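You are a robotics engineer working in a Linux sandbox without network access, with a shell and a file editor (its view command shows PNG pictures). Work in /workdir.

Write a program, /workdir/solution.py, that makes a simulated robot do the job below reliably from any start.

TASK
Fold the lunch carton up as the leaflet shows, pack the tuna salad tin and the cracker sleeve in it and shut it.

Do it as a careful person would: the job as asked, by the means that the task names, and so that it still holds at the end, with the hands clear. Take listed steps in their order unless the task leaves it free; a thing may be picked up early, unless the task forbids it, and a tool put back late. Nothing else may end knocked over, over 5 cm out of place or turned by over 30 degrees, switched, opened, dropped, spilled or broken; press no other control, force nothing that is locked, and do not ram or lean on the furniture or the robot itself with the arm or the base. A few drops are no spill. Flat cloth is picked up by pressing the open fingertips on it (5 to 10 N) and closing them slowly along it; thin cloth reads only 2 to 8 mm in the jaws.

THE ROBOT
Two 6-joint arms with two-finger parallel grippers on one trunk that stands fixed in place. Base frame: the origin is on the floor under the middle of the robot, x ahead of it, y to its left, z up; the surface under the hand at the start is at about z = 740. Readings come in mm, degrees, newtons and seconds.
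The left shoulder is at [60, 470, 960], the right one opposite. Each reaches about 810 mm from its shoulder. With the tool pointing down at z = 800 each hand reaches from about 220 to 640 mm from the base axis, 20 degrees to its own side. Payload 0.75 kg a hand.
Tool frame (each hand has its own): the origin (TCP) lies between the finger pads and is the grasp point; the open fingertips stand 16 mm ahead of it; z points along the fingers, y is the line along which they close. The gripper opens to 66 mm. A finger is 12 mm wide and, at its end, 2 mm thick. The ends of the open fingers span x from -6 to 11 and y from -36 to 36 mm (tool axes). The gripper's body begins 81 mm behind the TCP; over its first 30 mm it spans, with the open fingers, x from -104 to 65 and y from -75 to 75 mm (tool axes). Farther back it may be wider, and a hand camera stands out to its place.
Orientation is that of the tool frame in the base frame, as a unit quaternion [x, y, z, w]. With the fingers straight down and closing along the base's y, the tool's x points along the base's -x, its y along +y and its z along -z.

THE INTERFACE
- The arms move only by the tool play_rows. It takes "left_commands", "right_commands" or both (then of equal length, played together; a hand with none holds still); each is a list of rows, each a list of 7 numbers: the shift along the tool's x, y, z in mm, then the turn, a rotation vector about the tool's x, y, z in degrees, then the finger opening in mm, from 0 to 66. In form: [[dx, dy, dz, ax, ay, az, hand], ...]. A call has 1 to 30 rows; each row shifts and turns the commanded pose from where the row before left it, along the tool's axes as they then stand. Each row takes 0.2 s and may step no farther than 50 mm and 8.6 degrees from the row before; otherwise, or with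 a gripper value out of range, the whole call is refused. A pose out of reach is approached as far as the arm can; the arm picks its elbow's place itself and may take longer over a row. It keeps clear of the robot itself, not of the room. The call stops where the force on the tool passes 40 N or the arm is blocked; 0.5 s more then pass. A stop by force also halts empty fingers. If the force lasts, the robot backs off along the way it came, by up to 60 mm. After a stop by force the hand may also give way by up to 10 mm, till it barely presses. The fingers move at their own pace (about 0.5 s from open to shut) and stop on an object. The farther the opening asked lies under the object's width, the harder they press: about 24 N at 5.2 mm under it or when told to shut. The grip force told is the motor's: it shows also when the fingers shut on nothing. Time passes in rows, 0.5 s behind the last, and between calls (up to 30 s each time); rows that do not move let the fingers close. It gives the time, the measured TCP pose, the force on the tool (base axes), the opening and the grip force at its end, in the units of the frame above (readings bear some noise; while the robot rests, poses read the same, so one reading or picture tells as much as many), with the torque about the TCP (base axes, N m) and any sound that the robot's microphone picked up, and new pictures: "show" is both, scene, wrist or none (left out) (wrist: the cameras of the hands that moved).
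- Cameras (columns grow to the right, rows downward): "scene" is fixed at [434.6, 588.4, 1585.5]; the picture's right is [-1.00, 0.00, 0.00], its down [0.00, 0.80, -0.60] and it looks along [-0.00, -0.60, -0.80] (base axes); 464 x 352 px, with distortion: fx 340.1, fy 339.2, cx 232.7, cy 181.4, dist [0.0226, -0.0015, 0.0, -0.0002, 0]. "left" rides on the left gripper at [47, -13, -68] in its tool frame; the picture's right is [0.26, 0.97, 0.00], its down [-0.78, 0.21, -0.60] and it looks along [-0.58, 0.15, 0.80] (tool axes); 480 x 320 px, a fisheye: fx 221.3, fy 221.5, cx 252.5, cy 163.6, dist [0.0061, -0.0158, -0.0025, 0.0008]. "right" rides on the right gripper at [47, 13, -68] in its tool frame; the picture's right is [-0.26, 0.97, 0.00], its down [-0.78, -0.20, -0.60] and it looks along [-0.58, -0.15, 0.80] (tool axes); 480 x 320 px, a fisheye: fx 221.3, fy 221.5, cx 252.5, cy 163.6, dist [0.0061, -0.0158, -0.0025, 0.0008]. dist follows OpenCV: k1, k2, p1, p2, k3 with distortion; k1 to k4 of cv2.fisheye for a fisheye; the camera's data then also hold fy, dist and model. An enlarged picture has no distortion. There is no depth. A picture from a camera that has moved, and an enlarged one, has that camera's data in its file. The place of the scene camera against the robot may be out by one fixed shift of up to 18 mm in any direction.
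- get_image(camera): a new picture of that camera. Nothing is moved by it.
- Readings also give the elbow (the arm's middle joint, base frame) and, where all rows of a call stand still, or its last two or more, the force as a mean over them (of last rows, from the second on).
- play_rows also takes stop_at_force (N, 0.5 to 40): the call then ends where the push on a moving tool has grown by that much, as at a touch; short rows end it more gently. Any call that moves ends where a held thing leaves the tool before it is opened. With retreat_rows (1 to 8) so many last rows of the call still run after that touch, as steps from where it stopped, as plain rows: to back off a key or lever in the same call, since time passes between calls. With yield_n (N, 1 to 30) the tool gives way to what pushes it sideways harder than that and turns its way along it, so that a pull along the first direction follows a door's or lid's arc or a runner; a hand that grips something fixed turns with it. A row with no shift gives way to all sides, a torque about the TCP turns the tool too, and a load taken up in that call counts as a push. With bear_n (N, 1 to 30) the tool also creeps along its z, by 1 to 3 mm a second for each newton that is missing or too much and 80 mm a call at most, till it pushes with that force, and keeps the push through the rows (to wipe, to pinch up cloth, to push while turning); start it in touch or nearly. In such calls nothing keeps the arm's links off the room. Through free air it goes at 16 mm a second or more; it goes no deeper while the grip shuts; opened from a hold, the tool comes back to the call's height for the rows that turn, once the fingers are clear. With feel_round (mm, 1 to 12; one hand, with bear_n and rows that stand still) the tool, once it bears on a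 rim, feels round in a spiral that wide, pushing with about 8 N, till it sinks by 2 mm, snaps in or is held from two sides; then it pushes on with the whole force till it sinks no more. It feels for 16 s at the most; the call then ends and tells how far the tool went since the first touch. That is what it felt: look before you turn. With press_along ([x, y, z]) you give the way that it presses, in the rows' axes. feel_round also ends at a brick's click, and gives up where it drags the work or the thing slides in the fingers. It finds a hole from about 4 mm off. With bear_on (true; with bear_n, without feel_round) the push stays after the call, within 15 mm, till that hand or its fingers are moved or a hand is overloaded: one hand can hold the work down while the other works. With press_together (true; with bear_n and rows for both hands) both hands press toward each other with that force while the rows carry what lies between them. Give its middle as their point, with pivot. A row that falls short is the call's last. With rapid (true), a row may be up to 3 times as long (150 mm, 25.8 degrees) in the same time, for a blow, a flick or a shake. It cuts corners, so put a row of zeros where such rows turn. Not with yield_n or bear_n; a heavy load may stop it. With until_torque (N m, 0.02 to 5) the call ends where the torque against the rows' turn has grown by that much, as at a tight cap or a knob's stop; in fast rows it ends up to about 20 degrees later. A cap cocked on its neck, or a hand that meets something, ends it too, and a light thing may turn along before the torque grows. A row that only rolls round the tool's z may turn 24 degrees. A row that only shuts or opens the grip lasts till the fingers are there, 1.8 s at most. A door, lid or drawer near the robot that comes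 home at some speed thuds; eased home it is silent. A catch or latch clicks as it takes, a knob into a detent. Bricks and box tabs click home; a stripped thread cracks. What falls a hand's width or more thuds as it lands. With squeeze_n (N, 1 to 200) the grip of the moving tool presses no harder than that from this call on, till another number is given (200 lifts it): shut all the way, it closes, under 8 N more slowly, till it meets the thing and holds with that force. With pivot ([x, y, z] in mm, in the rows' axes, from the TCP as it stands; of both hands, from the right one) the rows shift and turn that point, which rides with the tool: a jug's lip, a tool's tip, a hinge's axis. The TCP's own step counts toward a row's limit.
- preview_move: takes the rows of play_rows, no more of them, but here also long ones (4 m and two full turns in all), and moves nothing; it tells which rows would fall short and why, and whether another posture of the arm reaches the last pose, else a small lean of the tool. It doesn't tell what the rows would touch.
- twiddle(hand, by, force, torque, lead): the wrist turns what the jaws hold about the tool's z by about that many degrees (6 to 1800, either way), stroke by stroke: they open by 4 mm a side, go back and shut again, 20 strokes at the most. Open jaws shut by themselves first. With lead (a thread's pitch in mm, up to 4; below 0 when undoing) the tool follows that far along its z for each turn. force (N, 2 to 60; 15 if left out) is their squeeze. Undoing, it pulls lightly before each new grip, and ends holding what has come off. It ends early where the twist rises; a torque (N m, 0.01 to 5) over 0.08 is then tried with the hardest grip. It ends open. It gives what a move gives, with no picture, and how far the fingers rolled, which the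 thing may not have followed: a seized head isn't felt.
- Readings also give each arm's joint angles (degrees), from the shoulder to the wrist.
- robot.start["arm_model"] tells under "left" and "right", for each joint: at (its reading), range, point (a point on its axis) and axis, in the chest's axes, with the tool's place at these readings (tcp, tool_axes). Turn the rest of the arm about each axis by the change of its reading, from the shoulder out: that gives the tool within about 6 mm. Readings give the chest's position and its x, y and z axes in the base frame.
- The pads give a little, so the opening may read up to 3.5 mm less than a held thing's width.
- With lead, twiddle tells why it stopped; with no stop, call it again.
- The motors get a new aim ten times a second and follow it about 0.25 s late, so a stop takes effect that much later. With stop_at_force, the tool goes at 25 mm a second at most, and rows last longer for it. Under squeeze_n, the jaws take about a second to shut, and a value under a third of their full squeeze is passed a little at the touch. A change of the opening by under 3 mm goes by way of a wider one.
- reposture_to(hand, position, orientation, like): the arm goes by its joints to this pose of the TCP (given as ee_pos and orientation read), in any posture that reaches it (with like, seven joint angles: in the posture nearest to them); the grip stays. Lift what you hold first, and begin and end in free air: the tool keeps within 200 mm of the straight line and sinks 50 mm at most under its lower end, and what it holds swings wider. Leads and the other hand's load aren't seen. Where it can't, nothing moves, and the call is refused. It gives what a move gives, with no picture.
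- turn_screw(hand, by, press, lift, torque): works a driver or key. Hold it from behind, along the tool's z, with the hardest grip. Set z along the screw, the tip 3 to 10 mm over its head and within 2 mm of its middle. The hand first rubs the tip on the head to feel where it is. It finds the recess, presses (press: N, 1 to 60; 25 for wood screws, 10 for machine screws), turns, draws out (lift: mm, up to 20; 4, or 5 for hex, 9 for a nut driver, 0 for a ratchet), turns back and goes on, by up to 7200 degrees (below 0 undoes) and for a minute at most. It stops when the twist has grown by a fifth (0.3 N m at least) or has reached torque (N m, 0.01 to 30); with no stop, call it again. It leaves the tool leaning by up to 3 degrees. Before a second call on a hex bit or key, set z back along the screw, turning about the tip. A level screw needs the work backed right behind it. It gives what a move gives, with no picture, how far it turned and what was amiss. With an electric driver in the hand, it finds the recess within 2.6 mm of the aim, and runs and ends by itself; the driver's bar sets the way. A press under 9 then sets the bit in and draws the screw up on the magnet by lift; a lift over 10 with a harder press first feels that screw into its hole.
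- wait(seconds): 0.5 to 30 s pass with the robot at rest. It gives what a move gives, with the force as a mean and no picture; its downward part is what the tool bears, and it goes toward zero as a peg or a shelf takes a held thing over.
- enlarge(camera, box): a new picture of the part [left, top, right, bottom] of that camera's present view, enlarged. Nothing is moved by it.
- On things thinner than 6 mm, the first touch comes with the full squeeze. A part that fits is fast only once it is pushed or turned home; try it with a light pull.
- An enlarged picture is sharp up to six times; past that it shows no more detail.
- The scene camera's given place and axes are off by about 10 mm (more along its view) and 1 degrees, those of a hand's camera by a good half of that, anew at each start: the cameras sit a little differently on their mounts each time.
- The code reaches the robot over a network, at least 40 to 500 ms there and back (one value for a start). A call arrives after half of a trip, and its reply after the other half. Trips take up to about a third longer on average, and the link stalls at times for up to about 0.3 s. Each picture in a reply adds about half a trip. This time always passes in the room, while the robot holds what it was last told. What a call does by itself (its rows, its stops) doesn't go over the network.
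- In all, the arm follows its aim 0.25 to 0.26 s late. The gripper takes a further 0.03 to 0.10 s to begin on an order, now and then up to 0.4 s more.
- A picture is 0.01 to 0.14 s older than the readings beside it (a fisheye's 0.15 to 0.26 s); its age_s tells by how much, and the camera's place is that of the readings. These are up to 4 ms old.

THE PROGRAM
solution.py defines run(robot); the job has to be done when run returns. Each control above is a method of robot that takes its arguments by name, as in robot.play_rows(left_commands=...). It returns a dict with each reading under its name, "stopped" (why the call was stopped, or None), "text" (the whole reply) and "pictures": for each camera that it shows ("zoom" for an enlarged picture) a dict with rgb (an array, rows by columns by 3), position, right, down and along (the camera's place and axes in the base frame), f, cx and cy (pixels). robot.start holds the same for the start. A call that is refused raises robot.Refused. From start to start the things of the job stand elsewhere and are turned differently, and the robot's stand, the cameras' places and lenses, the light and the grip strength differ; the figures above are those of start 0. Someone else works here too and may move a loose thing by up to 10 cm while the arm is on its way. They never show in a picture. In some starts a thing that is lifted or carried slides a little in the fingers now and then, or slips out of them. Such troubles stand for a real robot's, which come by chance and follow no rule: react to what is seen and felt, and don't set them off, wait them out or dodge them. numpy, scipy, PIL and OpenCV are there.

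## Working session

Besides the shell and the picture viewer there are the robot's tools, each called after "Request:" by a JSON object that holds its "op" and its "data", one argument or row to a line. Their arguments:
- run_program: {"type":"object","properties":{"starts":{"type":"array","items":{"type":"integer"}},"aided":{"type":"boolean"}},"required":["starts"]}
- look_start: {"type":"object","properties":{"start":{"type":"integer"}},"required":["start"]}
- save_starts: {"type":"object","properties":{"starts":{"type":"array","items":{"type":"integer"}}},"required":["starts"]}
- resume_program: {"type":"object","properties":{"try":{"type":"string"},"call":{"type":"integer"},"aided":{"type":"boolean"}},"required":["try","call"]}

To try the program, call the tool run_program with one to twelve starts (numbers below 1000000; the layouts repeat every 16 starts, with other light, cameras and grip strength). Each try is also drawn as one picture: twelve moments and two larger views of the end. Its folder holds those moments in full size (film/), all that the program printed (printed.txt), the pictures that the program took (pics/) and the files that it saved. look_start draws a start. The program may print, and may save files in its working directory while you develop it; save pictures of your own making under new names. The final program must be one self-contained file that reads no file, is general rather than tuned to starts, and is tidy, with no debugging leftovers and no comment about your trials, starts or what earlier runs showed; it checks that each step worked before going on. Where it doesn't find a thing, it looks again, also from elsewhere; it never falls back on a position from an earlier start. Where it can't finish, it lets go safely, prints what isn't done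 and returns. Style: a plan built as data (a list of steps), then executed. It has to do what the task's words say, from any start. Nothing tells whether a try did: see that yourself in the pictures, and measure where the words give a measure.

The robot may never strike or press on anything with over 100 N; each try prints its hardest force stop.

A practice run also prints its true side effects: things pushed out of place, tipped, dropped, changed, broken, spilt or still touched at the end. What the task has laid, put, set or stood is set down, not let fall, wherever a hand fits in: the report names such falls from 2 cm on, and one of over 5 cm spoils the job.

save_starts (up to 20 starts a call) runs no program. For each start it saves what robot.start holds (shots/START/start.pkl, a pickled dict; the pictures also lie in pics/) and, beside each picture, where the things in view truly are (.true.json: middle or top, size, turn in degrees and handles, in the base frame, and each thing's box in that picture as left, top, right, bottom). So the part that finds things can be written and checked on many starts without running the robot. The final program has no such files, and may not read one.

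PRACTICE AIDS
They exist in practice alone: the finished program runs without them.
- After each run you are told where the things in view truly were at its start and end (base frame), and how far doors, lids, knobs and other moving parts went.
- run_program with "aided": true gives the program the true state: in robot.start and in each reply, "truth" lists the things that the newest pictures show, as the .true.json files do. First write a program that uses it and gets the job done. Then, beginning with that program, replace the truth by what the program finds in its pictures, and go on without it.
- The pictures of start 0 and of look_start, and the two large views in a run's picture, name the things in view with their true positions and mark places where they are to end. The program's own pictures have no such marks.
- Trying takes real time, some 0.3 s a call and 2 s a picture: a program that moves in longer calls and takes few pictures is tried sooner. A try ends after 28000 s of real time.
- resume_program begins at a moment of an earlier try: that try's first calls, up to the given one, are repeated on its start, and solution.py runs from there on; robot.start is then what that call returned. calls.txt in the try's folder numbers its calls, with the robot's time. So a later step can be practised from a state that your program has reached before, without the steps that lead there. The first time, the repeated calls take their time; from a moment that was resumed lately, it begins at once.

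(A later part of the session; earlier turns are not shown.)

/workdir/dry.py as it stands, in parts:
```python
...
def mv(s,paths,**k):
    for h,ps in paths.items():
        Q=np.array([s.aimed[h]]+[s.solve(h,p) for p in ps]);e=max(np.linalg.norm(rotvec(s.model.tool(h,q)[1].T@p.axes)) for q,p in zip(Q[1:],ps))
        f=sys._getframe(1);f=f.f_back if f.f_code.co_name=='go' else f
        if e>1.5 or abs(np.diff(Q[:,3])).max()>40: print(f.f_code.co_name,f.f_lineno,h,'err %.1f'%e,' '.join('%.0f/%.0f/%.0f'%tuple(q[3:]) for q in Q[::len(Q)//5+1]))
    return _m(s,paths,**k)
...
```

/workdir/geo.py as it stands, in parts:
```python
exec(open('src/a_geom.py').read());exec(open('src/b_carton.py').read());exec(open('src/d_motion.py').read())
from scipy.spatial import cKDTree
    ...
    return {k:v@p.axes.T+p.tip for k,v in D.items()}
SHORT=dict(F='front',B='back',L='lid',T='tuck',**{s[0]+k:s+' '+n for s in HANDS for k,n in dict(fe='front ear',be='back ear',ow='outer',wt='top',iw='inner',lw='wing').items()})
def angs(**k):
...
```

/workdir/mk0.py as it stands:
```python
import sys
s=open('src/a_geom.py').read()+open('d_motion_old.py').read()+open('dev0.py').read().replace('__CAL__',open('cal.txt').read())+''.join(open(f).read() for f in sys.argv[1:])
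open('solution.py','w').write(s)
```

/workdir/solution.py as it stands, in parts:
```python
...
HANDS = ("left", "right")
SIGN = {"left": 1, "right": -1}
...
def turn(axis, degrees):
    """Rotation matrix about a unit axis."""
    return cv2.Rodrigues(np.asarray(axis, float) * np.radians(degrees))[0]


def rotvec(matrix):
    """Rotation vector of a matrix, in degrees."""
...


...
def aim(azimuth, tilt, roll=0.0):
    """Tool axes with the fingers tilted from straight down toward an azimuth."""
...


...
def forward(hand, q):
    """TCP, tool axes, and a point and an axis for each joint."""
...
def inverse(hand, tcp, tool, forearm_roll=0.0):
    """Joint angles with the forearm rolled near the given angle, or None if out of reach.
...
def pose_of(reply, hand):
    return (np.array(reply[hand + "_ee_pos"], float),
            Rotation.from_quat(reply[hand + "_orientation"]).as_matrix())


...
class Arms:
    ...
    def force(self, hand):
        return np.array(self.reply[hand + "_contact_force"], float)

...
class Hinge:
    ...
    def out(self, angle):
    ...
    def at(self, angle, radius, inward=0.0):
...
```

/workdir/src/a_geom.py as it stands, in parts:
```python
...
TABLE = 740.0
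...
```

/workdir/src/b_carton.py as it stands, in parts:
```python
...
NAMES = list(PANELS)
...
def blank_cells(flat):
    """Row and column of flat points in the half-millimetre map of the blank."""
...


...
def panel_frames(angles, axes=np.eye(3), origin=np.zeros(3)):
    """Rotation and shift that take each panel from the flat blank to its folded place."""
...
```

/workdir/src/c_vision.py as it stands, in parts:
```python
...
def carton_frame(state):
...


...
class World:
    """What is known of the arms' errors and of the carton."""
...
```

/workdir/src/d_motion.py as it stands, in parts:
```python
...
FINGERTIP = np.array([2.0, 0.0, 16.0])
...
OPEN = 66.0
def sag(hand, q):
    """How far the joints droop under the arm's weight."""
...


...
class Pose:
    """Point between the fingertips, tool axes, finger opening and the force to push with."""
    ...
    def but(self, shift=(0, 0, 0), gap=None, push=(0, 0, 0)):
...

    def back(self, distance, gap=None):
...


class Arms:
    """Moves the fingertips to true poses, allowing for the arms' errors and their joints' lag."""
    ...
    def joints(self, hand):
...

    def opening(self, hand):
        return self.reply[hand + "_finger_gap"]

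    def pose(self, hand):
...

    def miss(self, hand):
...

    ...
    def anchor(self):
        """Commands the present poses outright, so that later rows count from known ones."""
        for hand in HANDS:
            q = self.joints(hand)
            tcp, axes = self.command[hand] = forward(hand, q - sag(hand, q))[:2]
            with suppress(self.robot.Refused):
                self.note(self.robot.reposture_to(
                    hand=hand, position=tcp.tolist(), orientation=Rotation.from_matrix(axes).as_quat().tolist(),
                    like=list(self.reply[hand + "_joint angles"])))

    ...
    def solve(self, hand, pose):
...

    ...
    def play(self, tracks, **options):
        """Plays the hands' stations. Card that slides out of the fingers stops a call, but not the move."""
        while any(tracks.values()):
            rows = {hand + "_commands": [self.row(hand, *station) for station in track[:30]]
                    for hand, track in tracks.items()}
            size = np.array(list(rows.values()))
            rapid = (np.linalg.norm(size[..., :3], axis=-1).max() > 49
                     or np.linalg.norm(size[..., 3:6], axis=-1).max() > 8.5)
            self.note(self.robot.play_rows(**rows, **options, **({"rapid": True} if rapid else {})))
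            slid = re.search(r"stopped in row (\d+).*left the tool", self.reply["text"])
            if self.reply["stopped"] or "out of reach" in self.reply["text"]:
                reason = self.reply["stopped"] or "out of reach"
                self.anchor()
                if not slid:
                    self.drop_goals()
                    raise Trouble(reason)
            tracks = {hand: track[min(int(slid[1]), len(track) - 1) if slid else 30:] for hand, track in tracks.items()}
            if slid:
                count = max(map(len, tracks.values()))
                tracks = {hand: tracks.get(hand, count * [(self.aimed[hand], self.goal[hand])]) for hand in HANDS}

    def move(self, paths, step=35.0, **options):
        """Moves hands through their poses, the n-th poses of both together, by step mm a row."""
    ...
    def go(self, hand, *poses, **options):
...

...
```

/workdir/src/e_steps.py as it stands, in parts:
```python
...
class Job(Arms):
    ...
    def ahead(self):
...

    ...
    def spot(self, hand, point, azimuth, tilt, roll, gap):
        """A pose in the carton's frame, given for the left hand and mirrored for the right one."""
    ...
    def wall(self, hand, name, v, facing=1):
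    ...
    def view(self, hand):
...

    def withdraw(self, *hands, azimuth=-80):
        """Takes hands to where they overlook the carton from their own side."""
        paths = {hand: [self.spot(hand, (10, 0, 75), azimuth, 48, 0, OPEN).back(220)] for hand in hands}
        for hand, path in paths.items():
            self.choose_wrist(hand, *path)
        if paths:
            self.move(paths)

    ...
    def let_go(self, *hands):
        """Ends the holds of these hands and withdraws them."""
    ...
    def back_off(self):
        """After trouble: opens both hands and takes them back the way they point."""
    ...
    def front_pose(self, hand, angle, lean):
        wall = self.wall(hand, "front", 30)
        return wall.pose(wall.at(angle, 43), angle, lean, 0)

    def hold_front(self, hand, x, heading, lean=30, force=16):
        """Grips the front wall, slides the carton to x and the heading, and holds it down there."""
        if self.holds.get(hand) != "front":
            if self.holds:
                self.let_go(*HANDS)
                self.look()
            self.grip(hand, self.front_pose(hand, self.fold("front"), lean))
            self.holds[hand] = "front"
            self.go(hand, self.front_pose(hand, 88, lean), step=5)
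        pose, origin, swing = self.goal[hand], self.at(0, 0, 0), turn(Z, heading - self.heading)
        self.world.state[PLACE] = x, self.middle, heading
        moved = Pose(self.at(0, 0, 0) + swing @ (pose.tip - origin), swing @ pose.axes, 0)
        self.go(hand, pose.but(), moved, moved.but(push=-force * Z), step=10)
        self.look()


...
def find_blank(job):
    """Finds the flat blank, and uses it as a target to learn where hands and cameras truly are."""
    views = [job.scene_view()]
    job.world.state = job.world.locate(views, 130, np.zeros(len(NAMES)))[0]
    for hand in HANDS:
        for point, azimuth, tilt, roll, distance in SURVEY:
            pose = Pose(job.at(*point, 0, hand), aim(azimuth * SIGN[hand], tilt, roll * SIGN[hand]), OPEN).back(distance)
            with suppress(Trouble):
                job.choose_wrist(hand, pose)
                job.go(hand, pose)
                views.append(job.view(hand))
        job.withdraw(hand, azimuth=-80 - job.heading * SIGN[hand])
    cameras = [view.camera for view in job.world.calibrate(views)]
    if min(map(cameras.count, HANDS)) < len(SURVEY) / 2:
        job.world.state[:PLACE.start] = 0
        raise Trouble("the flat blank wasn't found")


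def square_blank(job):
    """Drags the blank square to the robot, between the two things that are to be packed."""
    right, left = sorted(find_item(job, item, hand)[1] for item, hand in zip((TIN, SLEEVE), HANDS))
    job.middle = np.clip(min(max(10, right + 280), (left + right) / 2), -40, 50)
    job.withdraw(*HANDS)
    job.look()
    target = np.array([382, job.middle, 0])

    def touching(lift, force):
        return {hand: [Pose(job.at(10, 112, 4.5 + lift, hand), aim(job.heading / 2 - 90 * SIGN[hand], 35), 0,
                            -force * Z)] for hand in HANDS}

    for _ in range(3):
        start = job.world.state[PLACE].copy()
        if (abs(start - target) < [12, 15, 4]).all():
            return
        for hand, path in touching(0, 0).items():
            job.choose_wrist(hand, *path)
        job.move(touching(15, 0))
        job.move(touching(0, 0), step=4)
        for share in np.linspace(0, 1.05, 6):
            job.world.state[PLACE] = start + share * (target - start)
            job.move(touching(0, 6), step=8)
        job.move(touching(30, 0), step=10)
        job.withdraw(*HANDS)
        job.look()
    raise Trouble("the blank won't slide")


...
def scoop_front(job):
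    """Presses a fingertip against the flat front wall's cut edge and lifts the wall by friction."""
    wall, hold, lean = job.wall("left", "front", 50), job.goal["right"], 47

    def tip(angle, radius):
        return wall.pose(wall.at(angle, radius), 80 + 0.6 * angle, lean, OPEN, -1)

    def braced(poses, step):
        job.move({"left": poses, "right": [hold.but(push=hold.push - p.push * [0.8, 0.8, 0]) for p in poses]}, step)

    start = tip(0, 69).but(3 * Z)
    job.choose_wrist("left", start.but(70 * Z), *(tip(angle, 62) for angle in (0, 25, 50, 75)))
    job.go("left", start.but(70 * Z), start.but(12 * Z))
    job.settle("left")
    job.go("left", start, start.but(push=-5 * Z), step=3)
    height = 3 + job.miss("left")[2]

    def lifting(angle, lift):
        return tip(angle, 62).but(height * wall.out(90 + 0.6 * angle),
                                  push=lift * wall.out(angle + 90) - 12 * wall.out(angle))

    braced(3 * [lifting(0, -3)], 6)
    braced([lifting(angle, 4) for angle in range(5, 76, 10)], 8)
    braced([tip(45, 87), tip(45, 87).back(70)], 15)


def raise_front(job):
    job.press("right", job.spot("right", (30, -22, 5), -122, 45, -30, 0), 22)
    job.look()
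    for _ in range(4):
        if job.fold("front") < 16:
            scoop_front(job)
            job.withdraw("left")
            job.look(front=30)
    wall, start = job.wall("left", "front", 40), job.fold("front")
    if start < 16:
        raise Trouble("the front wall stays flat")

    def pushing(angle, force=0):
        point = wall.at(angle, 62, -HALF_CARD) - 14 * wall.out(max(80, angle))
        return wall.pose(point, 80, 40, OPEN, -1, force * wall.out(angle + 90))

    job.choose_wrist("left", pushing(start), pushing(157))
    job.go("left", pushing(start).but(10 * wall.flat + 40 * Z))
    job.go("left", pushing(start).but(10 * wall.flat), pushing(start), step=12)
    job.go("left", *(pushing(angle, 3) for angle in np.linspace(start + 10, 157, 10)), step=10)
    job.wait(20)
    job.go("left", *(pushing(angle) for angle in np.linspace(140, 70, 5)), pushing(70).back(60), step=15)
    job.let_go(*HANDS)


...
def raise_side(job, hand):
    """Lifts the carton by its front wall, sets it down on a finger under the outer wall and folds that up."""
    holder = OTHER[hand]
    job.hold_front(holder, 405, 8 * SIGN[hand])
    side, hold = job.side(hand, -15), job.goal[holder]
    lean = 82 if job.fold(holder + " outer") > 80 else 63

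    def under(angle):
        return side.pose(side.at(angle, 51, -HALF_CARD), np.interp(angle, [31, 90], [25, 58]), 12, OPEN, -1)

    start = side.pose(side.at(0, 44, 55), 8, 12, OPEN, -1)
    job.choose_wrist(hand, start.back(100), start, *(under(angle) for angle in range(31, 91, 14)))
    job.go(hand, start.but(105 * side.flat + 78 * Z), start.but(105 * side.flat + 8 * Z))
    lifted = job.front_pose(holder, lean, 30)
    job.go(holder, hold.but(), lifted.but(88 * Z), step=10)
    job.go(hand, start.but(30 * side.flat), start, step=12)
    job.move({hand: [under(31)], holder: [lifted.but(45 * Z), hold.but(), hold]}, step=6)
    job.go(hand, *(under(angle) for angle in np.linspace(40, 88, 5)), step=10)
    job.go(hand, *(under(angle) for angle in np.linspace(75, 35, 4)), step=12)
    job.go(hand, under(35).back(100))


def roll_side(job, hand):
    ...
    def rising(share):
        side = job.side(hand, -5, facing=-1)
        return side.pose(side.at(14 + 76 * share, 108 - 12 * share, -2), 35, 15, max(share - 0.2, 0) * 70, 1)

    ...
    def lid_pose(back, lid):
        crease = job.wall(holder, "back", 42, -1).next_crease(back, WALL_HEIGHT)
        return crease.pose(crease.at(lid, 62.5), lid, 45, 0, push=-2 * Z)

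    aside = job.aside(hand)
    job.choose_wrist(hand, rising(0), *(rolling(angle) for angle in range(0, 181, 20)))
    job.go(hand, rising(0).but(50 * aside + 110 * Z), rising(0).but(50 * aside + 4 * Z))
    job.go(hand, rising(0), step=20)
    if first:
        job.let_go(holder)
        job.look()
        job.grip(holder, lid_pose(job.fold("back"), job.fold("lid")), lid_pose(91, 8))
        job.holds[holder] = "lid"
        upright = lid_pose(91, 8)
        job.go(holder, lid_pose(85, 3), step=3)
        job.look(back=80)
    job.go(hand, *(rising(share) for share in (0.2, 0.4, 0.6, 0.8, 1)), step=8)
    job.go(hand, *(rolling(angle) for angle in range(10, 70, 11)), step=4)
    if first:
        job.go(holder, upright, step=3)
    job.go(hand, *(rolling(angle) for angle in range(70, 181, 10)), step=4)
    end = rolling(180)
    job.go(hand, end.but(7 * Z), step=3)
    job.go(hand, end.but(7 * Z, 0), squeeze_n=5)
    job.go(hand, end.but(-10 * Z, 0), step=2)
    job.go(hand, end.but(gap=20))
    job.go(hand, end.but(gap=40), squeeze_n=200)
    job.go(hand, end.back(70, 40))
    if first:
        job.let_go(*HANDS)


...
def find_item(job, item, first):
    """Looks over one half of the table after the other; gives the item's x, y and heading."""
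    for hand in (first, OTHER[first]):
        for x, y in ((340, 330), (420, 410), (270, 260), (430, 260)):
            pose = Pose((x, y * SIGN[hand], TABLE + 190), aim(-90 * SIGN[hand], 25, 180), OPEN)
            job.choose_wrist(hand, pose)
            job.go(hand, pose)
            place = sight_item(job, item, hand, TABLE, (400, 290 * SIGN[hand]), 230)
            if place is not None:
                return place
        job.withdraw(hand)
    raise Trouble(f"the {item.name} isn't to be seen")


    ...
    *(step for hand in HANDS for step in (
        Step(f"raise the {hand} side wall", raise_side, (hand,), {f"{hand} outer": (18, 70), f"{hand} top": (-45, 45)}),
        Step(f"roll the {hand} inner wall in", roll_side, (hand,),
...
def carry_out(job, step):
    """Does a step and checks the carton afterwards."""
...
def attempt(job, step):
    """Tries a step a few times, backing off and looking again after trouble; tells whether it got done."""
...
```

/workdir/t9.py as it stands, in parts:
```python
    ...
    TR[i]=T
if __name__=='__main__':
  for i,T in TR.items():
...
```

```bash
cd /workdir; cat > dev1.py <<'E'


# ---- development wrapper
import pickle,base64,sys,traceback,time,zlib
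np.set_printoptions(precision=1,suppress=True,linewidth=200)
OPT=__OPT__
CKPT=__CKPT__
SH={'front':'F','back':'B','lid':'L','tuck':'T'}
def sh(n): return SH.get(n) or ''.join(w[0] for w in n.split())
TN={'front':'front wall','back':'back wall','lid':'lid','tuck':'tuck flap'}
for _h in HANDS: TN.update({f'{_h} {a}':f'{_h} {b}' for a,b in (('front ear','front ear'),('back ear','back ear'),('outer','outer wall'),('top','wall top'),('inner','inner wall'),('wing','lid wing'))})
def log(*a):
    with open('log.txt','a') as f: print(*a,file=f)
def save(name,x):
    with open(name,'ab') as f: pickle.dump(x,f)
class Spy:
    def __init__(s,r): s.r=r;s.start=r.start;s.Refused=r.Refused;s.n=0;s.T={};s.t=0
    def __getattr__(s,k):
        def f(**kw):
            s.n+=1
            try: r=getattr(s.r,k)(**kw)
            except s.Refused as e: log('  REFUSED',k,str(e)[:150]);raise
            s.T.update({t['name']:t for t in r.get('truth',[])} if r.get('pictures') else {});s.t=r.get('time',s.t)
            ex=[l[:70] for l in r['text'].split('\n') if not l.startswith(('time','left_','right_','chest')) and 'joints allow' not in l and 'stops so' not in l]
            if ex and (k in('play_rows','wait') or 'heard' in r['text']): log('   TEXT',s.n,where(),ex)
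            return r
        return f
def where():
    f=sys._getframe(2)
    while f.f_back and f.f_code.co_name in ('f','play','move','go','settle','braced','look','_look','wait','view','_move','_view'): f=f.f_back
    return f'{f.f_code.co_name}:{f.f_lineno-f.f_code.co_firstlineno}'
def true_state(job):
    T=job.robot.T;x=np.full(FOLDS.stop,np.nan)
    M={'front wall':(-48.9,0),'back wall':(48.9,0),'left outer wall':(0,83.3),'right outer wall':(0,-83.3)}
    a=[complex(*v) for k,v in M.items() if 'lunch carton '+k in T];b=[complex(*T['lunch carton '+k]['pivot'][:2]) for k in M if 'lunch carton '+k in T]
    if 'lunch carton' in T:
        t=T['lunch carton'];a+=[30,-30];b+=[complex(*t['centre'][:2])+k*np.exp(1j*np.radians((t['yaw']+180)%180-90)) for k in (30,-30)]
    if len(a)>1:
        a=np.array(a);b=np.array(b);w=((b-b.mean())*(a-a.mean()).conj()).sum();w/=abs(w);o=b.mean()-w*a.mean()
        g=getattr(job,'gauge',(1,0));o=o*g[0]+g[1];x[PLACE]=o.real,o.imag,np.degrees(np.angle(w*g[0]))
    for n,t in TN.items():
        if 'lunch carton '+t in T: x[FOLDS][NAMES.index(n)]=T['lunch carton '+t]['now']
    return x
_locate=World.locate
def locate(w,views,reach,doubts):
    job=JOB[0];t0=time.process_time();out=_locate(w,views,reach,doubts);st,ag=out[:2];x=true_state(job)
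    if views[0].camera!='scene' and not hasattr(job,'gauge') and not np.isnan(x[36]):
        g=np.exp(1j*np.radians(st[38]-x[38]));job.gauge=g,complex(*st[36:38])-g*complex(*x[36:38]);x=true_state(job)
    save('looks.pkl',dict(n=job.robot.n,where=where(),step=STEP[0],prior=w.state.copy(),reach=reach,doubts=doubts,truth=x,views=[(v.camera,v.picture,v.joints) for v in views],tilt=job.robot.T.get('lunch carton',{}).get('tilt')))
    e=st-x;fs=[]
    for k,n in enumerate(NAMES):
        t,m=x[FOLDS][k],st[FOLDS][k]
        if doubts[k]>6 or abs(t-m)>5 or n in SH and abs(m)>4 or abs(t-LAST.get(n,0))>5: fs.append(f'{sh(n)}={m:.0f}'+('' if abs(t-m)<2 else f'({t:.0f})'))
        if t==t: LAST[n]=t
    log('  LOOK',job.robot.n,st[PLACE],'err',e[PLACE],'ag %.2f'%ag,'tilt',job.robot.T.get('lunch carton',{}).get('tilt'),*fs,'WIDE'*(reach>50))
    if OPT.get('override') and views[0].camera!='scene': return (np.where(np.isnan(x),st,x),1,*out[2:])
    return out
World.locate=locate;LAST={};JOB=[];STEP=['']
_look=Job.look
def look(s,*a,**k): s.robot.T={};return _look(s,*a,**k)
Job.look=look
_vw=Job.view
def _view(s,h):
    v=_vw(s,h)
    if sys._getframe(1).f_code.co_name not in('look','<listcomp>'): save('views.pkl',dict(n=s.robot.n,where=where(),step=STEP[0],state=s.world.state.copy(),view=(h,v.picture,v.joints),T=dict(s.robot.T),gauge=getattr(s,'gauge',(1,0)),gap=s.opening(h)))
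    return v
Job.view=_view
_sight=sight_item
def sight_item(job,item,*a):
    job.robot.T={};p=_sight(job,item,*a);t=job.robot.T.get(item.name);e=''
    if t:
        g=getattr(job,'gauge',(1,0));o=complex(*t['centre'][:2])*g[0]+g[1];e=np.array([o.real,o.imag,(t['yaw']+90)%180-90,t['centre'][2],t['tilt']])
    log('  ITEM',job.robot.n,item.name[:4],p,e);return p
_mv=Arms.move
def _move(s,paths,*a,**k):
    _mv(s,paths,*a,**k)
    for h in paths:
        R=turn(Z,s.heading);m=s.miss(h)@R
        with open('moves.txt','a') as f: print(s.robot.n,where(),h[0],'at',(s.pose(h).tip-s.at(0,0,0))@R,'miss',m,'F',np.array(s.reply[h+'_contact_force'])@R,'g',s.opening(h),'BRANCH'*int(abs(s.joints(h)[3]-s.aimed[h][3])>45),file=f)
    w=where()
    if any(w.startswith(p) for p in OPT.get('peek',())): peek(s,*paths)
Arms.move=_move
def peek(job,*hs):
    job.robot.T={}
    for h in (OPT.get('cam') or hs[:1]): job.robot.get_image(camera=h)
    x=true_state(job);log('   PEEK',job.robot.n,where(),x[PLACE],job.robot.T.get('lunch carton',{}).get('tilt'),*[f'{sh(n)}={t:.0f}' for n,t in zip(NAMES,x[FOLDS]) if abs(t-LAST.get(n,0))>2]);LAST.update({n:t for n,t in zip(NAMES,x[FOLDS]) if abs(t-LAST.get(n,0))>2})
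_print=print
def print(*a,**k):
    if 'file' in k: _print(*a,**k)
    else: log('PRINT',*a)
KEEP='command aimed goal lead trim roll gap clicks holds middle gauge reply'.split()
def run(robot):
    robot=Spy(robot);first=0
    if CKPT:
        c=pickle.loads(zlib.decompress(base64.b64decode(CKPT)));job=Job.__new__(Job);job.robot=robot;job.world=World();job.world.state=c.pop('state');robot.n=c.pop('n');first=[s.name for s in PLAN].index(c.pop('step'));LAST.update(c.pop('last'))
        job.__dict__.update(c);job.goal={h:Pose(*g) for h,g in c['goal'].items()}
    else: job=Job(robot)
    JOB.append(job)
    for step in PLAN[first:]:
        c={k:v for k,v in job.__dict__.items() if k not in('robot','world')};c['goal']={h:(p.tip,p.axes,p.gap,p.push) for h,p in job.goal.items()};c['reply']={k:v for k,v in job.reply.items() if k not in('pictures','truth')}
        save('ckpt.pkl',dict(c,state=job.world.state,n=robot.n,step=step.name,last=LAST));STEP[0]=step.name
        log('STEP',step.name,robot.n,robot.t)
        if OPT.get('until') and OPT['until'] in step.name: return
        if not attempt(job,step): log('FAILED',step.name);return
    log('DONE',robot.n,robot.t)
E
cat > mk1.py <<'E'
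"""mk1.py [opt=..] [from=RUN:stepword] ; 'final' builds the plain file"""
import sys,pickle,base64,zlib,glob
def loadall(f):
    o=[]
    with open(f,'rb') as h:
        while True:
            try: o.append(pickle.load(h))
            except EOFError: return o
def source(): return ''.join(open(f).read() for f in sorted(glob.glob('/workdir/src/*.py')))
if __name__=='__main__':
    s=source();opt={};ck=None
    if sys.argv[1:]!=['final']:
        for a in sys.argv[1:]:
            k,v=a.split('=')
            if k=='from':
                r,w=v.split(':');c=[c for c in loadall(glob.glob(f'runs/{r}*/ckpt.pkl')[0]) if w in c['step']][0];print('resume',r,c['n'],c['step']);ck=base64.b64encode(zlib.compress(pickle.dumps(c)))
            else: opt[k]=v.split(',') if k in('peek','cam') else v
        s+=open('dev1.py').read().replace('__OPT__',repr(opt)).replace('__CKPT__',repr(ck))
    open('solution.py','w').write(s)
E
cat > dry1.py <<'E'
"""dry1.py x,y,yaw,middle"""
import sys,mk1
exec(compile(mk1.source(),'sol','exec'))
np.set_printoptions(precision=0,suppress=True,linewidth=200)
G={};exec(open('geo.py').read().replace("src/d_motion.py","d_motion_old.py"),G);worst={};c0=eval(sys.argv[1])
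def where():
    f=sys._getframe(2)
    while f.f_code.co_name in ('play','move','mv','go','settle','braced','play_rows','audit','set'): f=f.f_back
    return f'{STEP} {f.f_code.co_name}:{f.f_lineno-f.f_code.co_firstlineno}'
def audit(s,hs):
    PP={}
    for h in HANDS:
        t,R=forward(h,job.aimed[h] if h in job.holds else s.q[h])[:2];PP[h]=G['parts'](h,Pose(t+R@FINGERTIP,R,s.g[h]))
    o=[('table',h,n,P[:,2].min()-740,22) for h in hs for n,P in PP[h].items() if n[0] not in 'tf']
    o+=[('stand',h,n,np.hypot(np.maximum(P[:,0]-150,0),np.maximum(P[:,2]-890,0)).min(),35) for h in hs for n,P in PP[h].items()]
    L,R=[np.vstack(list(PP[h].values()))[::7] for h in HANDS]
    o+=[('hands','','',G['cKDTree'](R).query(L,distance_upper_bound=30)[0].min(),20)]
    R,S=panel_frames(job.world.state[FOLDS],*carton_frame(job.world.state));w=where()
    for h in hs:
        for n,P in PP[h].items():
            if n[0] in 'tf' and not FAST[0]: continue
            for j in range(len(NAMES)):
                L=(P[::3]-S[j])@R[j];o.append(('card',h,n[0].replace('t','f')+'/'+NAMES[j],np.hypot(G['DIST'][j][blank_cells(L)],np.maximum(abs(L[:,2]-1.45)-1.45,0)).min(),5))
    for *k,v,lim in o:
        k=(w,*k)
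        if v<min(lim,worst.get(k,99)): worst[k]=v
class Fake:
    class Refused(Exception): pass
    def __init__(s):
        s.q={h:np.array([-52.5*SIGN[h],19.9,77.7,0,83.6,-52*SIGN[h]]) for h in HANDS};s.c={h:forward(h,s.q[h]-sag(h,s.q[h]))[:2] for h in HANDS};s.g={h:66 for h in HANDS};s.t=0;s.start=s.r()
    def r(s):
        d=dict(time=round(s.t),text='',stopped=None,pictures={})
        for h in HANDS:
            q=s.q[h].copy();t,R=forward(h,q)[:2];q[[0,3,5]]*=-SIGN[h]
            d.update({h+'_ee_pos':t,h+'_orientation':Rotation.from_matrix(R).as_quat(),h+'_finger_gap':max(s.g[h],50 if 'pack' in STEP else 2.4),h+'_contact_force':[0,0,0],h+'_joint angles':np.insert(q,2,0)})
        return d
    def set(s,h):
        q=inverse(h,*s.c[h],s.q[h][3])
        if q is None: print('UNREACH',where(),h,s.c[h][0]);return
        if abs(q-s.q[h]).max()>25: print('JUMP',where(),h,q,s.q[h])
        s.q[h]=q+sag(h,q)
    def reposture_to(s,**k): return s.r()
    def wait(s,seconds): s.t+=seconds;return s.r()
    def play_rows(s,**k):
        hs=[h for h in HANDS if h+'_commands' in k];s.t+=.8
        for rs in zip(*[k[h+'_commands'] for h in hs]):
            for h,r in zip(hs,rs):
                t,R=s.c[h];s.c[h]=t+R@r[:3],R@turn(r[3:6],1);s.g[h]=r[6];s.set(h)
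            s.t+=.2
            if not any(job.goal[h].push.any() for h in hs): audit(s,hs)
        for h in hs: s.q[h]=job.aimed[h]
        audit(s,hs);return s.r()
_m=Arms.move;FAST=[0]
def mv(s,paths,step=35,**k):
    FAST[0]=step>=25
    for h,ps in paths.items():
        Q=np.array([s.aimed[h]]+[s.solve(h,p) for p in ps]);e=max(np.linalg.norm(rotvec(forward(h,q)[1].T@p.axes)) for q,p in zip(Q[1:],ps))
        if e>2.5 or abs(np.diff(Q[:,3])).max()>(100 if FAST[0] else 40): print('WRIST',where(),h,'err %.1f'%e,' '.join('%.0f/%.0f/%.0f'%tuple(q[3:]) for q in Q[::len(Q)//5+1]))
        if np.linalg.norm(ps[-1].tip-s.goal[h].tip)<5 or h in s.holds or s.goal[h].push.any(): FAST[0]=0
    return _m(s,paths,step,**k)
Arms.move=mv
REST={'front':88,'back':85,'front ear':95,'back ear':69,'wing':95,'tuck':49}
def look(s,**ex):
    for n,a in ex.items():
        k=n.replace('left ','').replace('right ','');s.world.state[FOLDS][NAMES.index(n)]=REST.get(k,90 if a>70 else a) if a>35 and 'shut' not in STEP else a
        if k=='inner':
            for e in('front','back'): s.world.state[FOLDS][NAMES.index(n.replace('inner',e+' ear'))]=90
Job.look=look;Job.view=lambda s,h:namedtuple('V','camera')(h)
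def sv(s): s.move({hand: [Pose((330, 480 * SIGN[hand], 900), aim(0, 0), OPEN)] for hand in HANDS}, step=45);return Job.view(s,'scene')
Job.scene_view=sv;World.calibrate=lambda s,v:v
def loc(s,*a): x=s.state.copy();x[PLACE]=c0[:3];return x,1
World.locate=loc
def sight_item(job,item,hand,height,middle,reach): return np.array([*middle[:2],0]) if height>741 else np.array([433,342,-69] if item.blue else [360,c0[3]-280,-81.])
item_in_hand=lambda *a:np.zeros(3)
STEP='';f=Fake();job=Job(f);job.world.state[PLACE]=c0[:3]
for i,step in enumerate(PLAN):
    STEP=f'{i}'+'pack'*('pack' in step.name)
    try: carry_out(job,step)
    except Trouble as e: print('TROUBLE',step.name,e);job.back_off();look(job,**{n:np.mean(v) for n,v in (step.creases or {}).items()})
print('ok',f.t)
o={}
for k,v in worst.items(): o.setdefault(k[0],[]).append(f'{k[1]} {k[2][:1]} {k[3]} {v:.0f}')
for k,v in o.items(): print('CLOSE',k,'|',', '.join(v).replace('card ',''))
E
sed -i "s#src/d_motion.py#d_motion_old.py#" geo.py; time python3 dry1.py 354,-33,37,10
```

```text
WRIST 0 find_blank:9 left err 0.0 -43/-34/1 100/-45/-45
WRIST 0 find_blank:9 left err 0.0 151/-58/-33 2/59/77
WRIST 0 find_blank:9 right err 0.0 138/27/-72 20/51/30
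WRIST 0 find_blank:9 right err 0.0 58/-29/-16 -86/-45/25
WRIST 0 find_blank:9 right err 0.1 -154/-73/31 -3/63/-72
WRIST 0 find_blank:9 right err 0.0 -129/-65/-86 119/35/27
WRIST 0 find_blank:9 right err 0.1 119/35/27 -17/51/-109
WRIST 1 withdraw:6 right err 0.0 29/61/86 -132/-84/71
WRIST 3 raise_back:15 right err 0.4 -104/-47/51 -42/-45/-35
WRIST 3 raise_back:17 right err 0.3 -42/-45/-35 -104/-47/51
WRIST 3 raise_back:23 left err 1.0 -9/26/-71 -1/39/-87 75/-16/-155
WRIST 4 fold_front_ear:13 left err 0.2 140/-14/-133 29/-59/-3 25/-67/2 18/-64/0
WRIST 8 grip:3 right err 0.1 -121/-42/90 33/34/-67
WRIST 8 raise_side:17 left err 2.4 40/-53/-95 44/-32/-104 74/-12/-136
WRIST 8 raise_side:18 left err 2.2 -28/12/-35 51/-23/-112 40/-49/-96
WRIST 9 roll_side:38 left err 3.5 40/-17/76 39/-13/77 -1/12/119 15/33/106 20/59/106
WRIST 11 raise_side:17 right err 2.0 142/52/-84 135/30/-74 88/11/-24
WRIST 11 raise_side:18 right err 0.8 37/13/27 126/21/-63 141/47/-83
WRIST 12 roll_side:24 right err 0.7 59/32/-82 -66/-38/-67 -47/-52/-95
WRIST 12 roll_side:38 right err 3.7 -40/-15/-74 -41/-11/-74 -4/14/-112 -15/36/-105 -19/62/-106
WRIST 16pack withdraw:6 right err 0.0 -21/70/-105 60/39/-89
WRIST 17 grip:3 right err 0.4 60/39/-89 -125/-54/-95
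WRIST 17 fold_wing:8 right err 2.1 -119/-46/-98 -111/-26/-88 -56/8/-114 -55/39/-87 -44/70/-76
WRIST 17 withdraw:6 right err 0.0 -86/-63/-138 60/39/-89
WRIST 18 grip:3 left err 0.3 -60/41/92 125/-56/97
WRIST 18 fold_wing:8 left err 2.3 118/-47/101 109/-27/92 64/6/107 57/37/85 45/67/75
WRIST 18 fold_wing:17 left err 0.1 49/22/110 -91/66/-41 -94/62/-43
TROUBLE shut the lid the tuck crease stands at 49 degrees
ok 853.4000000000366
CLOSE 0 find_blank:9 | stand l cam 13, stand l rail 18, stand l body 20
CLOSE 1 square_blank:18 | stand l cam 34, stand l rail 18
CLOSE 2 press:3 | r f/floor 4
CLOSE 2 scoop_front:14 | table l cam 17
CLOSE 2 scoop_front:21 | table l cam 17
CLOSE 2 scoop_front:22 | hands   18
CLOSE 2 raise_front:19 | hands   18
CLOSE 3 press:3 | r f/right outer 4
CLOSE 3 press:5 | table r cam 20
CLOSE 4 fold_front_ear:13 | table l cam 8, l f/left front ear 4
CLOSE 4 fold_front_ear:14 | table l cam 9
CLOSE 4 fold_front_ear:15 | table l cam 10
CLOSE 4 fold_front_ear:16 | table l cam 13, l f/front 0, l f/left front ear 4
CLOSE 4 fold_front_ear:17 | l f/left front ear 4
CLOSE 5 fold_back_ear:12 | l f/left back ear 1
CLOSE 6 fold_front_ear:13 | table r cam 8, r f/right front ear 4
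CLOSE 6 fold_front_ear:14 | table r cam 9
CLOSE 6 fold_front_ear:15 | table r cam 10
CLOSE 6 fold_front_ear:16 | table r cam 13, r f/front 0, r f/right front ear 4
CLOSE 6 fold_front_ear:17 | r f/right front ear 4
CLOSE 7 fold_back_ear:12 | r f/right back ear 1
CLOSE 9 roll_side:24 | table l rail 12
CLOSE 9 roll_side:25 | table l rail 8
CLOSE 9 roll_side:34 | table l rail 21
CLOSE 9 roll_side:35 | l r/left inner 0
CLOSE 9 roll_side:38 | l r/left inner 0
CLOSE 9 roll_side:43 | l f/left front ear 2, l f/front 5
CLOSE 9 let_go:7 | r f/lid 1, r f/tuck 2, r f/right wing 1
CLOSE 10 press:3 | l f/left top 3, l f/left inner 4
CLOSE 12 roll_side:24 | table r rail 12
CLOSE 12 roll_side:25 | table r rail 8
CLOSE 12 roll_side:34 | table r rail 22
CLOSE 12 roll_side:35 | r r/right inner 0
CLOSE 12 roll_side:38 | r r/right inner 0, hands   10
CLOSE 12 roll_side:40 | hands   9
CLOSE 12 roll_side:41 | hands   11
CLOSE 12 roll_side:42 | hands   9
CLOSE 12 roll_side:43 | hands   11, r f/right front ear 2, r f/front 5
CLOSE 12 roll_side:44 | hands   11
CLOSE 12 roll_side:45 | hands   1
CLOSE 12 withdraw:6 | hands   2
CLOSE 13 press:3 | r f/right top 3, r f/right inner 4
CLOSE 17 fold_wing:19 | r r/right wing 2
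CLOSE 17 fold_wing:20 | r r/right wing 2
CLOSE 17 fold_wing:21 | r r/right wing 5
CLOSE 18 press:3 | r f/right top 5
CLOSE 18 fold_wing:19 | l r/left wing 3
CLOSE 18 fold_wing:20 | l r/left wing 2
CLOSE 18 fold_wing:21 | l r/left wing 5
CLOSE 19 fold_tuck:11 | l r/left top 5
CLOSE 20 press:3 | r f/right top 4
CLOSE 20 shut_lid:28 | l r/tuck 0
CLOSE 20 shut_lid:30 | l r/tuck 0
CLOSE 20 shut_lid:32 | l r/tuck 0
CLOSE 20 shut_lid:33 | l r/tuck 0
real	0m38.218s
user	0m37.124s
sys	0m0.343s
```

```bash
cd /workdir; cat > ed.py <<'E'
def ed(f,*pairs):
    f=f if '.' in f else __import__('glob').glob(f'/workdir/src/{f}_*.py')[0]
    s=open(f).read()
    for a,b in zip(pairs[::2],pairs[1::2]):
        if s.count(a)!=1: print('!!',s.count(a),a[:70]);continue
        s=s.replace(a,b)
    open(f,'w').write(s)
def fn(f,name,new,after=None):
    """replace (or insert after another) a top-level function or a method"""
    import re
    f=f if '.' in f else __import__('glob').glob(f'/workdir/src/{f}_*.py')[0]
    s=open(f).read();m=re.search(r'^( *)(def|class) '+(after or name)+r'[(:]',s,re.M);ind=len(m[1])
    e=re.compile(r'\n+(?= {0,%d}\S)|\n*\Z'%ind).search(s,m.end())
    new=new.strip('\n')
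    s=s[:e.start()]+('\n\n' if ind else '\n\n\n')+new+s[e.start():] if after else s[:m.start()]+new+s[e.start() if new else e.end():]
    open(f,'w').write(s)
E
python3 - <<'E'
from ed import *
ed('e','''    def withdraw(self, *hands, azimuth=-80):''','''    def withdraw(self, *hands, azimuth=-85):''',
'''paths = {hand: [self.spot(hand, (10, 0, 75), azimuth, 48, 0, OPEN).back(220)] for hand in hands}''','''paths = {hand: [Pose(self.at(10, 0, 75), aim(azimuth * SIGN[hand], 48), OPEN).back(220)] for hand in hands}''',
'''job.withdraw(hand, azimuth=-80 - job.heading * SIGN[hand])''','job.withdraw(hand)',
'''        for point, azimuth, tilt, roll, distance in SURVEY:
            pose = Pose(job.at(*point, 0, hand), aim(''','''        for (x, y), azimuth, tilt, roll, distance in SURVEY:
            point = 390 + x, job.at(x, 0, 0)[1] + y * SIGN[hand], TABLE
            pose = Pose(point, aim(''',
'aim(job.heading / 2 - 90 * SIGN[hand], 35)','aim(-90 * SIGN[hand], 35)',
'self.wall(hand, "front", 30)','self.wall(hand, "front", 35)','lean=30, force=16','lean=35, force=16','job.front_pose(holder, lean, 30)','job.front_pose(holder, lean, 35)',
'side.at(14 + 76 * share, 108 - 12 * share, -2), 35,','side.at(17 + 73 * share, 108 - 12 * share, -2), 40,',
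'''    if first:
        job.let_go(*HANDS)''','''    if first:
        job.go(holder, lid_pose(85, 4), step=4)
        job.let_go(*HANDS)''','(18, 70)','(27, 70)')
E
python3 dry1.py 327,14,17,50 | grep -v "^WRIST" | grep "stand\|hands\|TROUBLE\|UNRE\|JUMP\|rail\|hous" & python3 dry1.py 368,89,-34,0 | grep -v "^WRIST" | grep "stand\|hands\|TROUBLE\|UNRE\|JUMP\|rail\|hous" > v/o2; wait; echo; cat v/o2
```

```text
TROUBLE raise the front wall the right hand can't work at [415.  73. 745.]
TROUBLE shut the lid the tuck crease stands at 49 degrees
CLOSE 12 roll_side:45 | hands   2
CLOSE 12 withdraw:6 | hands   2

TROUBLE shut the lid the tuck crease stands at 49 degrees
CLOSE 2 scoop_front:22 | hands   18
CLOSE 2 raise_front:19 | hands   18
CLOSE 12 roll_side:45 | hands   2
CLOSE 12 withdraw:6 | hands   3
```

```bash
cd /workdir; python3 - <<'E'
from ed import *
ed('e','(30, -22, 5), -122','(30, 0, 5), -122','job.wall("left", "front", 50)','job.wall("left", "front", 30)','job.wall("left", "front", 40)','job.wall("left", "front", 22)','-40, 50)','-20, 40)',
'job.go(hand, end.back(70, 40))','job.go(hand, end.but(55 * Z + 12 * job.ahead(), 40), end.but(60 * Z + 12 * job.ahead() + 60 * aside, 40))')
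E
python3 dry1.py 327,14,17,50 | grep -v "^WRIST" | grep "stand\|hands\|TROUBLE\|UNRE\|JUMP\|rail\|hous" & python3 dry1.py 354,-33,37,0 | grep -v "^WRIST" | grep "stand\|hands\|TROUBLE\|UNRE\|JUMP\|rail\|hous" > v/o2; wait; echo; cat v/o2; python3 mk1.py override=1
```

```text
TROUBLE shut the lid the tuck crease stands at 49 degrees
CLOSE 12 roll_side:45 | hands   10, r f/right inner 0

TROUBLE shut the lid the tuck crease stands at 49 degrees
CLOSE 2 scoop_front:22 | hands   20
CLOSE 12 roll_side:45 | hands   10, r f/right inner 0
```

Request:
{"op": "run_program", "data": {
  "starts": [0,4,9],
  "aided": true
}}

```text
start 0: the program ran to its end; ended at 317 s after 186 calls; force stops 0; side effects: none; picture: runs/072_start0/film.png
truly, at the start (base frame, mm): lunch carton middle [382.0, -1.0, 741.0], turned -92.0 degrees; tuna salad tin middle [433.0, 342.0, 749.0], turned -69.0 degrees; lunch carton inside top [386.0, -1.0, 743.0], turned -92.0 degrees; cracker sleeve middle [360.0, -313.0, 749.0], turned -81.0 degrees; lunch carton left front ear middle [306.0, 102.0, 741.0], turned to -0.0 degrees (shut 90.0, open 0.0); lunch carton left outer wall middle [386.0, 114.0, 741.0], turned to -0.0 degrees (shut 90.0, open 0.0); lunch carton left wall top middle [387.0, 148.0, 741.0], turned to -0.0 degrees (shut 90.0, open 0.0); lunch carton left inner wall middle [388.0, 182.0, 741.0], turned to -0.0 degrees (shut 90.0, open 0.0); lunch carton right wall top middle [377.0, -151.0, 741.0], turned to -0.0 degrees (shut 90.0, open 0.0); lunch carton right front ear middle [300.0, -100.0, 741.0], turned to -0.0 degrees (shut 90.0, open 0.0); lunch carton right inner wall middle [376.0, -185.0, 741.0], turned to -0.0 degrees (shut 90.0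, open 0.0); lunch carton right outer wall middle [378.0, -116.0, 741.0], turned to -0.0 degrees (shut 90.0, open 0.0); lunch carton front wall middle [302.0, 1.0, 741.0], turned to 0.0 degrees (shut 90.0, open 0.0); lunch carton left back ear middle [464.0, 97.0, 741.0], turned to 0.0 degrees (shut 90.0, open 0.0); lunch carton right back ear middle [458.0, -105.0, 741.0], turned to 0.0 degrees (shut 90.0, open 0.0); lunch carton back wall middle [463.0, -4.0, 741.0], turned to -0.0 degrees (shut 90.0, open 0.0)
truly, at the end (base frame, mm): lunch carton middle [382.0, -1.0, 741.0], turned -92.0 degrees; tuna salad tin middle [433.0, 342.0, 749.0], turned -69.0 degrees; lunch carton inside top [386.0, -1.0, 743.0], turned -92.0 degrees; cracker sleeve middle [360.0, -313.0, 749.0], turned -81.0 degrees; lunch carton right inner wall middle [376.0, -185.0, 741.0], turned to -0.0 degrees (shut 90.0, open 0.0); lunch carton right wall top middle [377.0, -151.0, 741.0], turned to -0.0 degrees (shut 90.0, open 0.0); lunch carton left inner wall middle [388.0, 182.0, 741.0], turned to -0.0 degrees (shut 90.0, open 0.0); lunch carton left wall top middle [387.0, 148.0, 741.0], turned to -0.0 degrees (shut 90.0, open 0.0); lunch carton right outer wall middle [378.0, -116.0, 741.0], turned to -0.0 degrees (shut 90.0, open 0.0); lunch carton left outer wall middle [386.0, 114.0, 741.0], turned to -0.0 degrees (shut 90.0, open 0.0); lunch carton left front ear middle [306.0, 102.0, 741.0], turned to -0.0 degrees (shut 90.0, open 0.0); lunch carton right back ear middle [458.0, -105.0, 741.0], turned to 0.0 degrees (shut 90.0, open 0.0); lunch carton right front ear middle [300.0, -100.0, 741.0], turned to -0.0 degrees (shut 90.0, open 0.0); lunch carton left back ear middle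 [464.0, 97.0, 741.0], turned to 0.0 degrees (shut 90.0, open 0.0); lunch carton right lid wing middle [538.0, -101.0, 741.0], turned to 0.0 degrees (shut 90.0, open 0.0); lunch carton left lid wing middle [544.0, 88.0, 741.0], turned to 0.0 degrees (shut 90.0, open 0.0)
truly, parts that move: lunch carton left front ear turns from 90 (shut) to 0 (open) degrees: -0 at the start, -0 to -0 on the way, -0 at the end; lunch carton left outer wall turns from 90 (shut) to 0 (open) degrees: -0 at the start, -0 to -0 on the way, -0 at the end; lunch carton left wall top turns from 90 (shut) to 0 (open) degrees: -0 at the start, -0 to -0 on the way, -0 at the end; lunch carton left inner wall turns from 90 (shut) to 0 (open) degrees: -0 at the start, -0 to -0 on the way, -0 at the end; lunch carton right wall top turns from 90 (shut) to 0 (open) degrees: -0 at the start, -0 to -0 on the way, -0 at the end; lunch carton right front ear turns from 90 (shut) to 0 (open) degrees: -0 at the start, -0 to -0 on the way, -0 at the end; lunch carton right inner wall turns from 90 (shut) to 0 (open) degrees: -0 at the start, -0 to -0 on the way, -0 at the end; lunch carton right outer wall turns from 90 (shut) to 0 (open) degrees: -0 at the start, -0 to -0 on the way, -0 at the end

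start 4: the program ran to its end; ended at 332 s after 177 calls; force stops 0; side effects: none; picture: runs/072_start4/film.png
truly, at the start (base frame, mm): lunch carton middle [354.0, -33.0, 741.0], turned -53.0 degrees; tuna salad tin middle [357.0, 306.0, 749.0], turned -102.0 degrees; lunch carton inside top [357.0, -31.0, 743.0], turned -53.0 degrees; cracker sleeve middle [389.0, -297.0, 749.0], turned -64.0 degrees; lunch carton left lid wing middle [424.0, 138.0, 741.0], turned to 0.0 degrees (shut 90.0, open 0.0); lunch carton left back ear middle [356.0, 95.0, 741.0], turned to 0.0 degrees (shut 90.0, open 0.0); lunch carton left wall top middle [264.0, 86.0, 741.0], turned to -0.0 degrees (shut 90.0, open 0.0); lunch carton left inner wall middle [244.0, 114.0, 741.0], turned to -0.0 degrees (shut 90.0, open 0.0); lunch carton left outer wall middle [285.0, 59.0, 741.0], turned to -0.0 degrees (shut 90.0, open 0.0); lunch carton right front ear middle [352.0, -162.0, 741.0], turned to -0.0 degrees (shut 90.0, open 0.0); lunch carton lid middle [482.0, 63.0, 741.0], turned to -0.0 degrees (shut 90.0, open 0.0); lunch carton back wall middle [419.0, 15.0, 741.0], turned to -0.0 degrees (shut 90.0, open 0.0); lunch carton tuck flap middle [542.0, 108.0, 741.0], turned to -0.0 degrees (shut 90.0, open 0.0); lunch carton right wall top middle [444.0, -153.0, 741.0], turned to -0.0 degrees (shut 90.0, open 0.0); lunch carton right outer wall middle [423.0, -125.0, 741.0], turned to -0.0 degrees (shut 90.0, open 0.0); lunch carton right inner wall middle [465.0, -180.0, 741.0], turned to -0.0 degrees (shut 90.0, open 0.0)
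truly, at the end (base frame, mm): lunch carton middle [354.0, -33.0, 741.0], turned -53.0 degrees; tuna salad tin middle [357.0, 306.0, 749.0], turned -102.0 degrees; lunch carton inside top [357.0, -31.0, 743.0], turned -53.0 degrees; cracker sleeve middle [389.0, -297.0, 749.0], turned -64.0 degrees; lunch carton right front ear middle [352.0, -162.0, 741.0], turned to -0.0 degrees (shut 90.0, open 0.0); lunch carton left back ear middle [356.0, 95.0, 741.0], turned to 0.0 degrees (shut 90.0, open 0.0); lunch carton left lid wing middle [424.0, 138.0, 741.0], turned to 0.0 degrees (shut 90.0, open 0.0); lunch carton left wall top middle [264.0, 86.0, 741.0], turned to -0.0 degrees (shut 90.0, open 0.0); lunch carton right outer wall middle [423.0, -125.0, 741.0], turned to -0.0 degrees (shut 90.0, open 0.0); lunch carton right wall top middle [444.0, -153.0, 741.0], turned to -0.0 degrees (shut 90.0, open 0.0); lunch carton left outer wall middle [285.0, 59.0, 741.0], turned to -0.0 degrees (shut 90.0, open 0.0); lunch carton left inner wall middle [244.0, 114.0, 741.0], turned to -0.0 degrees (shut 90.0, open 0.0); lunch carton right inner wall middle [465.0, -180.0, 741.0], turned to -0.0 degrees (shut 90.0, open 0.0); lunch carton front wall middle [290.0, -81.0, 741.0], turned to 0.0 degrees (shut 90.0, open 0.0); lunch carton back wall middle [419.0, 15.0, 741.0], turned to -0.0 degrees (shut 90.0, open 0.0); lunch carton lid middle [482.0, 63.0, 741.0], turned to -0.0 degrees (shut 90.0, open 0.0)
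truly, parts that move: lunch carton left lid wing turns from 90 (shut) to 0 (open) degrees: 0 at the start, 0 to 0 on the way, 0 at the end; lunch carton left back ear turns from 90 (shut) to 0 (open) degrees: 0 at the start, 0 to 0 on the way, 0 at the end; lunch carton left wall top turns from 90 (shut) to 0 (open) degrees: -0 at the start, -0 to -0 on the way, -0 at the end; lunch carton left inner wall turns from 90 (shut) to 0 (open) degrees: -0 at the start, -0 to -0 on the way, -0 at the end; lunch carton left outer wall turns from 90 (shut) to 0 (open) degrees: -0 at the start, -0 to -0 on the way, -0 at the end; lunch carton right front ear turns from 90 (shut) to 0 (open) degrees: -0 at the start, -0 to -0 on the way, -0 at the end; lunch carton lid turns from 90 (shut) to 0 (open) degrees: -0 at the start, -0 to -0 on the way, -0 at the end; lunch carton back wall turns from 90 (shut) to 0 (open) degrees: -0 at the start, -0 to -0 on the way, -0 at the end

start 9: the program ran to its end; ended at 289 s after 168 calls; force stops 0; side effects: none; picture: runs/072_start9/film.png
truly, at the start (base frame, mm): lunch carton middle [368.0, 89.0, 741.0], turned -124.0 degrees; tuna salad tin middle [379.0, 353.0, 749.0], turned -112.0 degrees; lunch carton inside top [372.0, 87.0, 743.0], turned -124.0 degrees; cracker sleeve middle [370.0, -192.0, 749.0], turned -124.0 degrees; lunch carton right back ear middle [378.0, -39.0, 741.0], turned to 0.0 degrees (shut 90.0, open 0.0); lunch carton right outer wall middle [305.0, -7.0, 741.0], turned to -0.0 degrees (shut 90.0, open 0.0); lunch carton right wall top middle [286.0, -36.0, 741.0], turned to -0.0 degrees (shut 90.0, open 0.0); lunch carton right inner wall middle [267.0, -64.0, 741.0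], turned to -0.0 degrees (shut 90.0, open 0.0); lunch carton right lid wing middle [449.0, -78.0, 741.0], turned to 0.0 degrees (shut 90.0, open 0.0); lunch carton back wall middle [436.0, 44.0, 741.0], turned to -0.0 degrees (shut 90.0, open 0.0); lunch carton right front ear middle [247.0, 48.0, 741.0], turned to -0.0 degrees (shut 90.0, open 0.0); lunch carton left inner wall middle [470.0, 242.0, 741.0], turned to -0.0 degrees (shut 90.0, open 0.0); lunch carton lid middle [501.0, 1.0, 741.0], turned to -0.0 degrees (shut 90.0, open 0.0); lunch carton front wall middle [302.0, 133.0, 741.0], turned to 0.0 degrees (shut 90.0, open 0.0); lunch carton left wall top middle [451.0, 214.0, 741.0], turned to -0.0 degrees (shut 90.0, open 0.0); lunch carton left outer wall middle [432.0, 185.0, 741.0], turned to -0.0 degrees (shut 90.0, open 0.0)
truly, at the end (base frame, mm): lunch carton middle [368.0, 89.0, 741.0], turned -124.0 degrees; tuna salad tin middle [379.0, 353.0, 749.0], turned -112.0 degrees; lunch carton inside top [372.0, 87.0, 743.0], turned -124.0 degrees; cracker sleeve middle [370.0, -192.0, 749.0], turned -124.0 degrees; lunch carton left front ear middle [358.0, 217.0, 741.0], turned to -0.0 degrees (shut 90.0, open 0.0); lunch carton right back ear middle [378.0, -39.0, 741.0], turned to 0.0 degrees (shut 90.0, open 0.0); lunch carton right lid wing middle [449.0, -78.0, 741.0], turned to 0.0 degrees (shut 90.0, open 0.0); lunch carton left wall top middle [451.0, 214.0, 741.0], turned to -0.0 degrees (shut 90.0, open 0.0); lunch carton right wall top middle [286.0, -36.0, 741.0], turned to -0.0 degrees (shut 90.0, open 0.0); lunch carton left outer wall middle [432.0, 185.0, 741.0], turned to -0.0 degrees (shut 90.0, open 0.0); lunch carton right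 inner wall middle [267.0, -64.0, 741.0], turned to -0.0 degrees (shut 90.0, open 0.0); lunch carton right outer wall middle [305.0, -7.0, 741.0], turned to -0.0 degrees (shut 90.0, open 0.0); lunch carton left inner wall middle [470.0, 242.0, 741.0], turned to -0.0 degrees (shut 90.0, open 0.0); lunch carton front wall middle [302.0, 133.0, 741.0], turned to 0.0 degrees (shut 90.0, open 0.0); lunch carton back wall middle [436.0, 44.0, 741.0], turned to -0.0 degrees (shut 90.0, open 0.0); lunch carton lid middle [501.0, 1.0, 741.0], turned to -0.0 degrees (shut 90.0, open 0.0)
truly, parts that move: lunch carton right back ear turns from 90 (shut) to 0 (open) degrees: 0 at the start, 0 to 0 on the way, 0 at the end; lunch carton right outer wall turns from 90 (shut) to 0 (open) degrees: -0 at the start, -0 to -0 on the way, -0 at the end; lunch carton right wall top turns from 90 (shut) to 0 (open) degrees: -0 at the start, -0 to -0 on the way, -0 at the end; lunch carton right inner wall turns from 90 (shut) to 0 (open) degrees: -0 at the start, -0 to -0 on the way, -0 at the end; lunch carton right lid wing turns from 90 (shut) to 0 (open) degrees: 0 at the start, 0 to 0 on the way, 0 at the end; lunch carton back wall turns from 90 (shut) to 0 (open) degrees: -0 at the start, -0 to -0 on the way, -0 at the end; lunch carton right front ear turns from 90 (shut) to 0 (open) degrees: -0 at the start, -0 to -0 on the way, -0 at the end; lunch carton left inner wall turns from 90 (shut) to 0 (open) degrees: -0 at the start, -0 to -0 on the way, -0 at the end
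```

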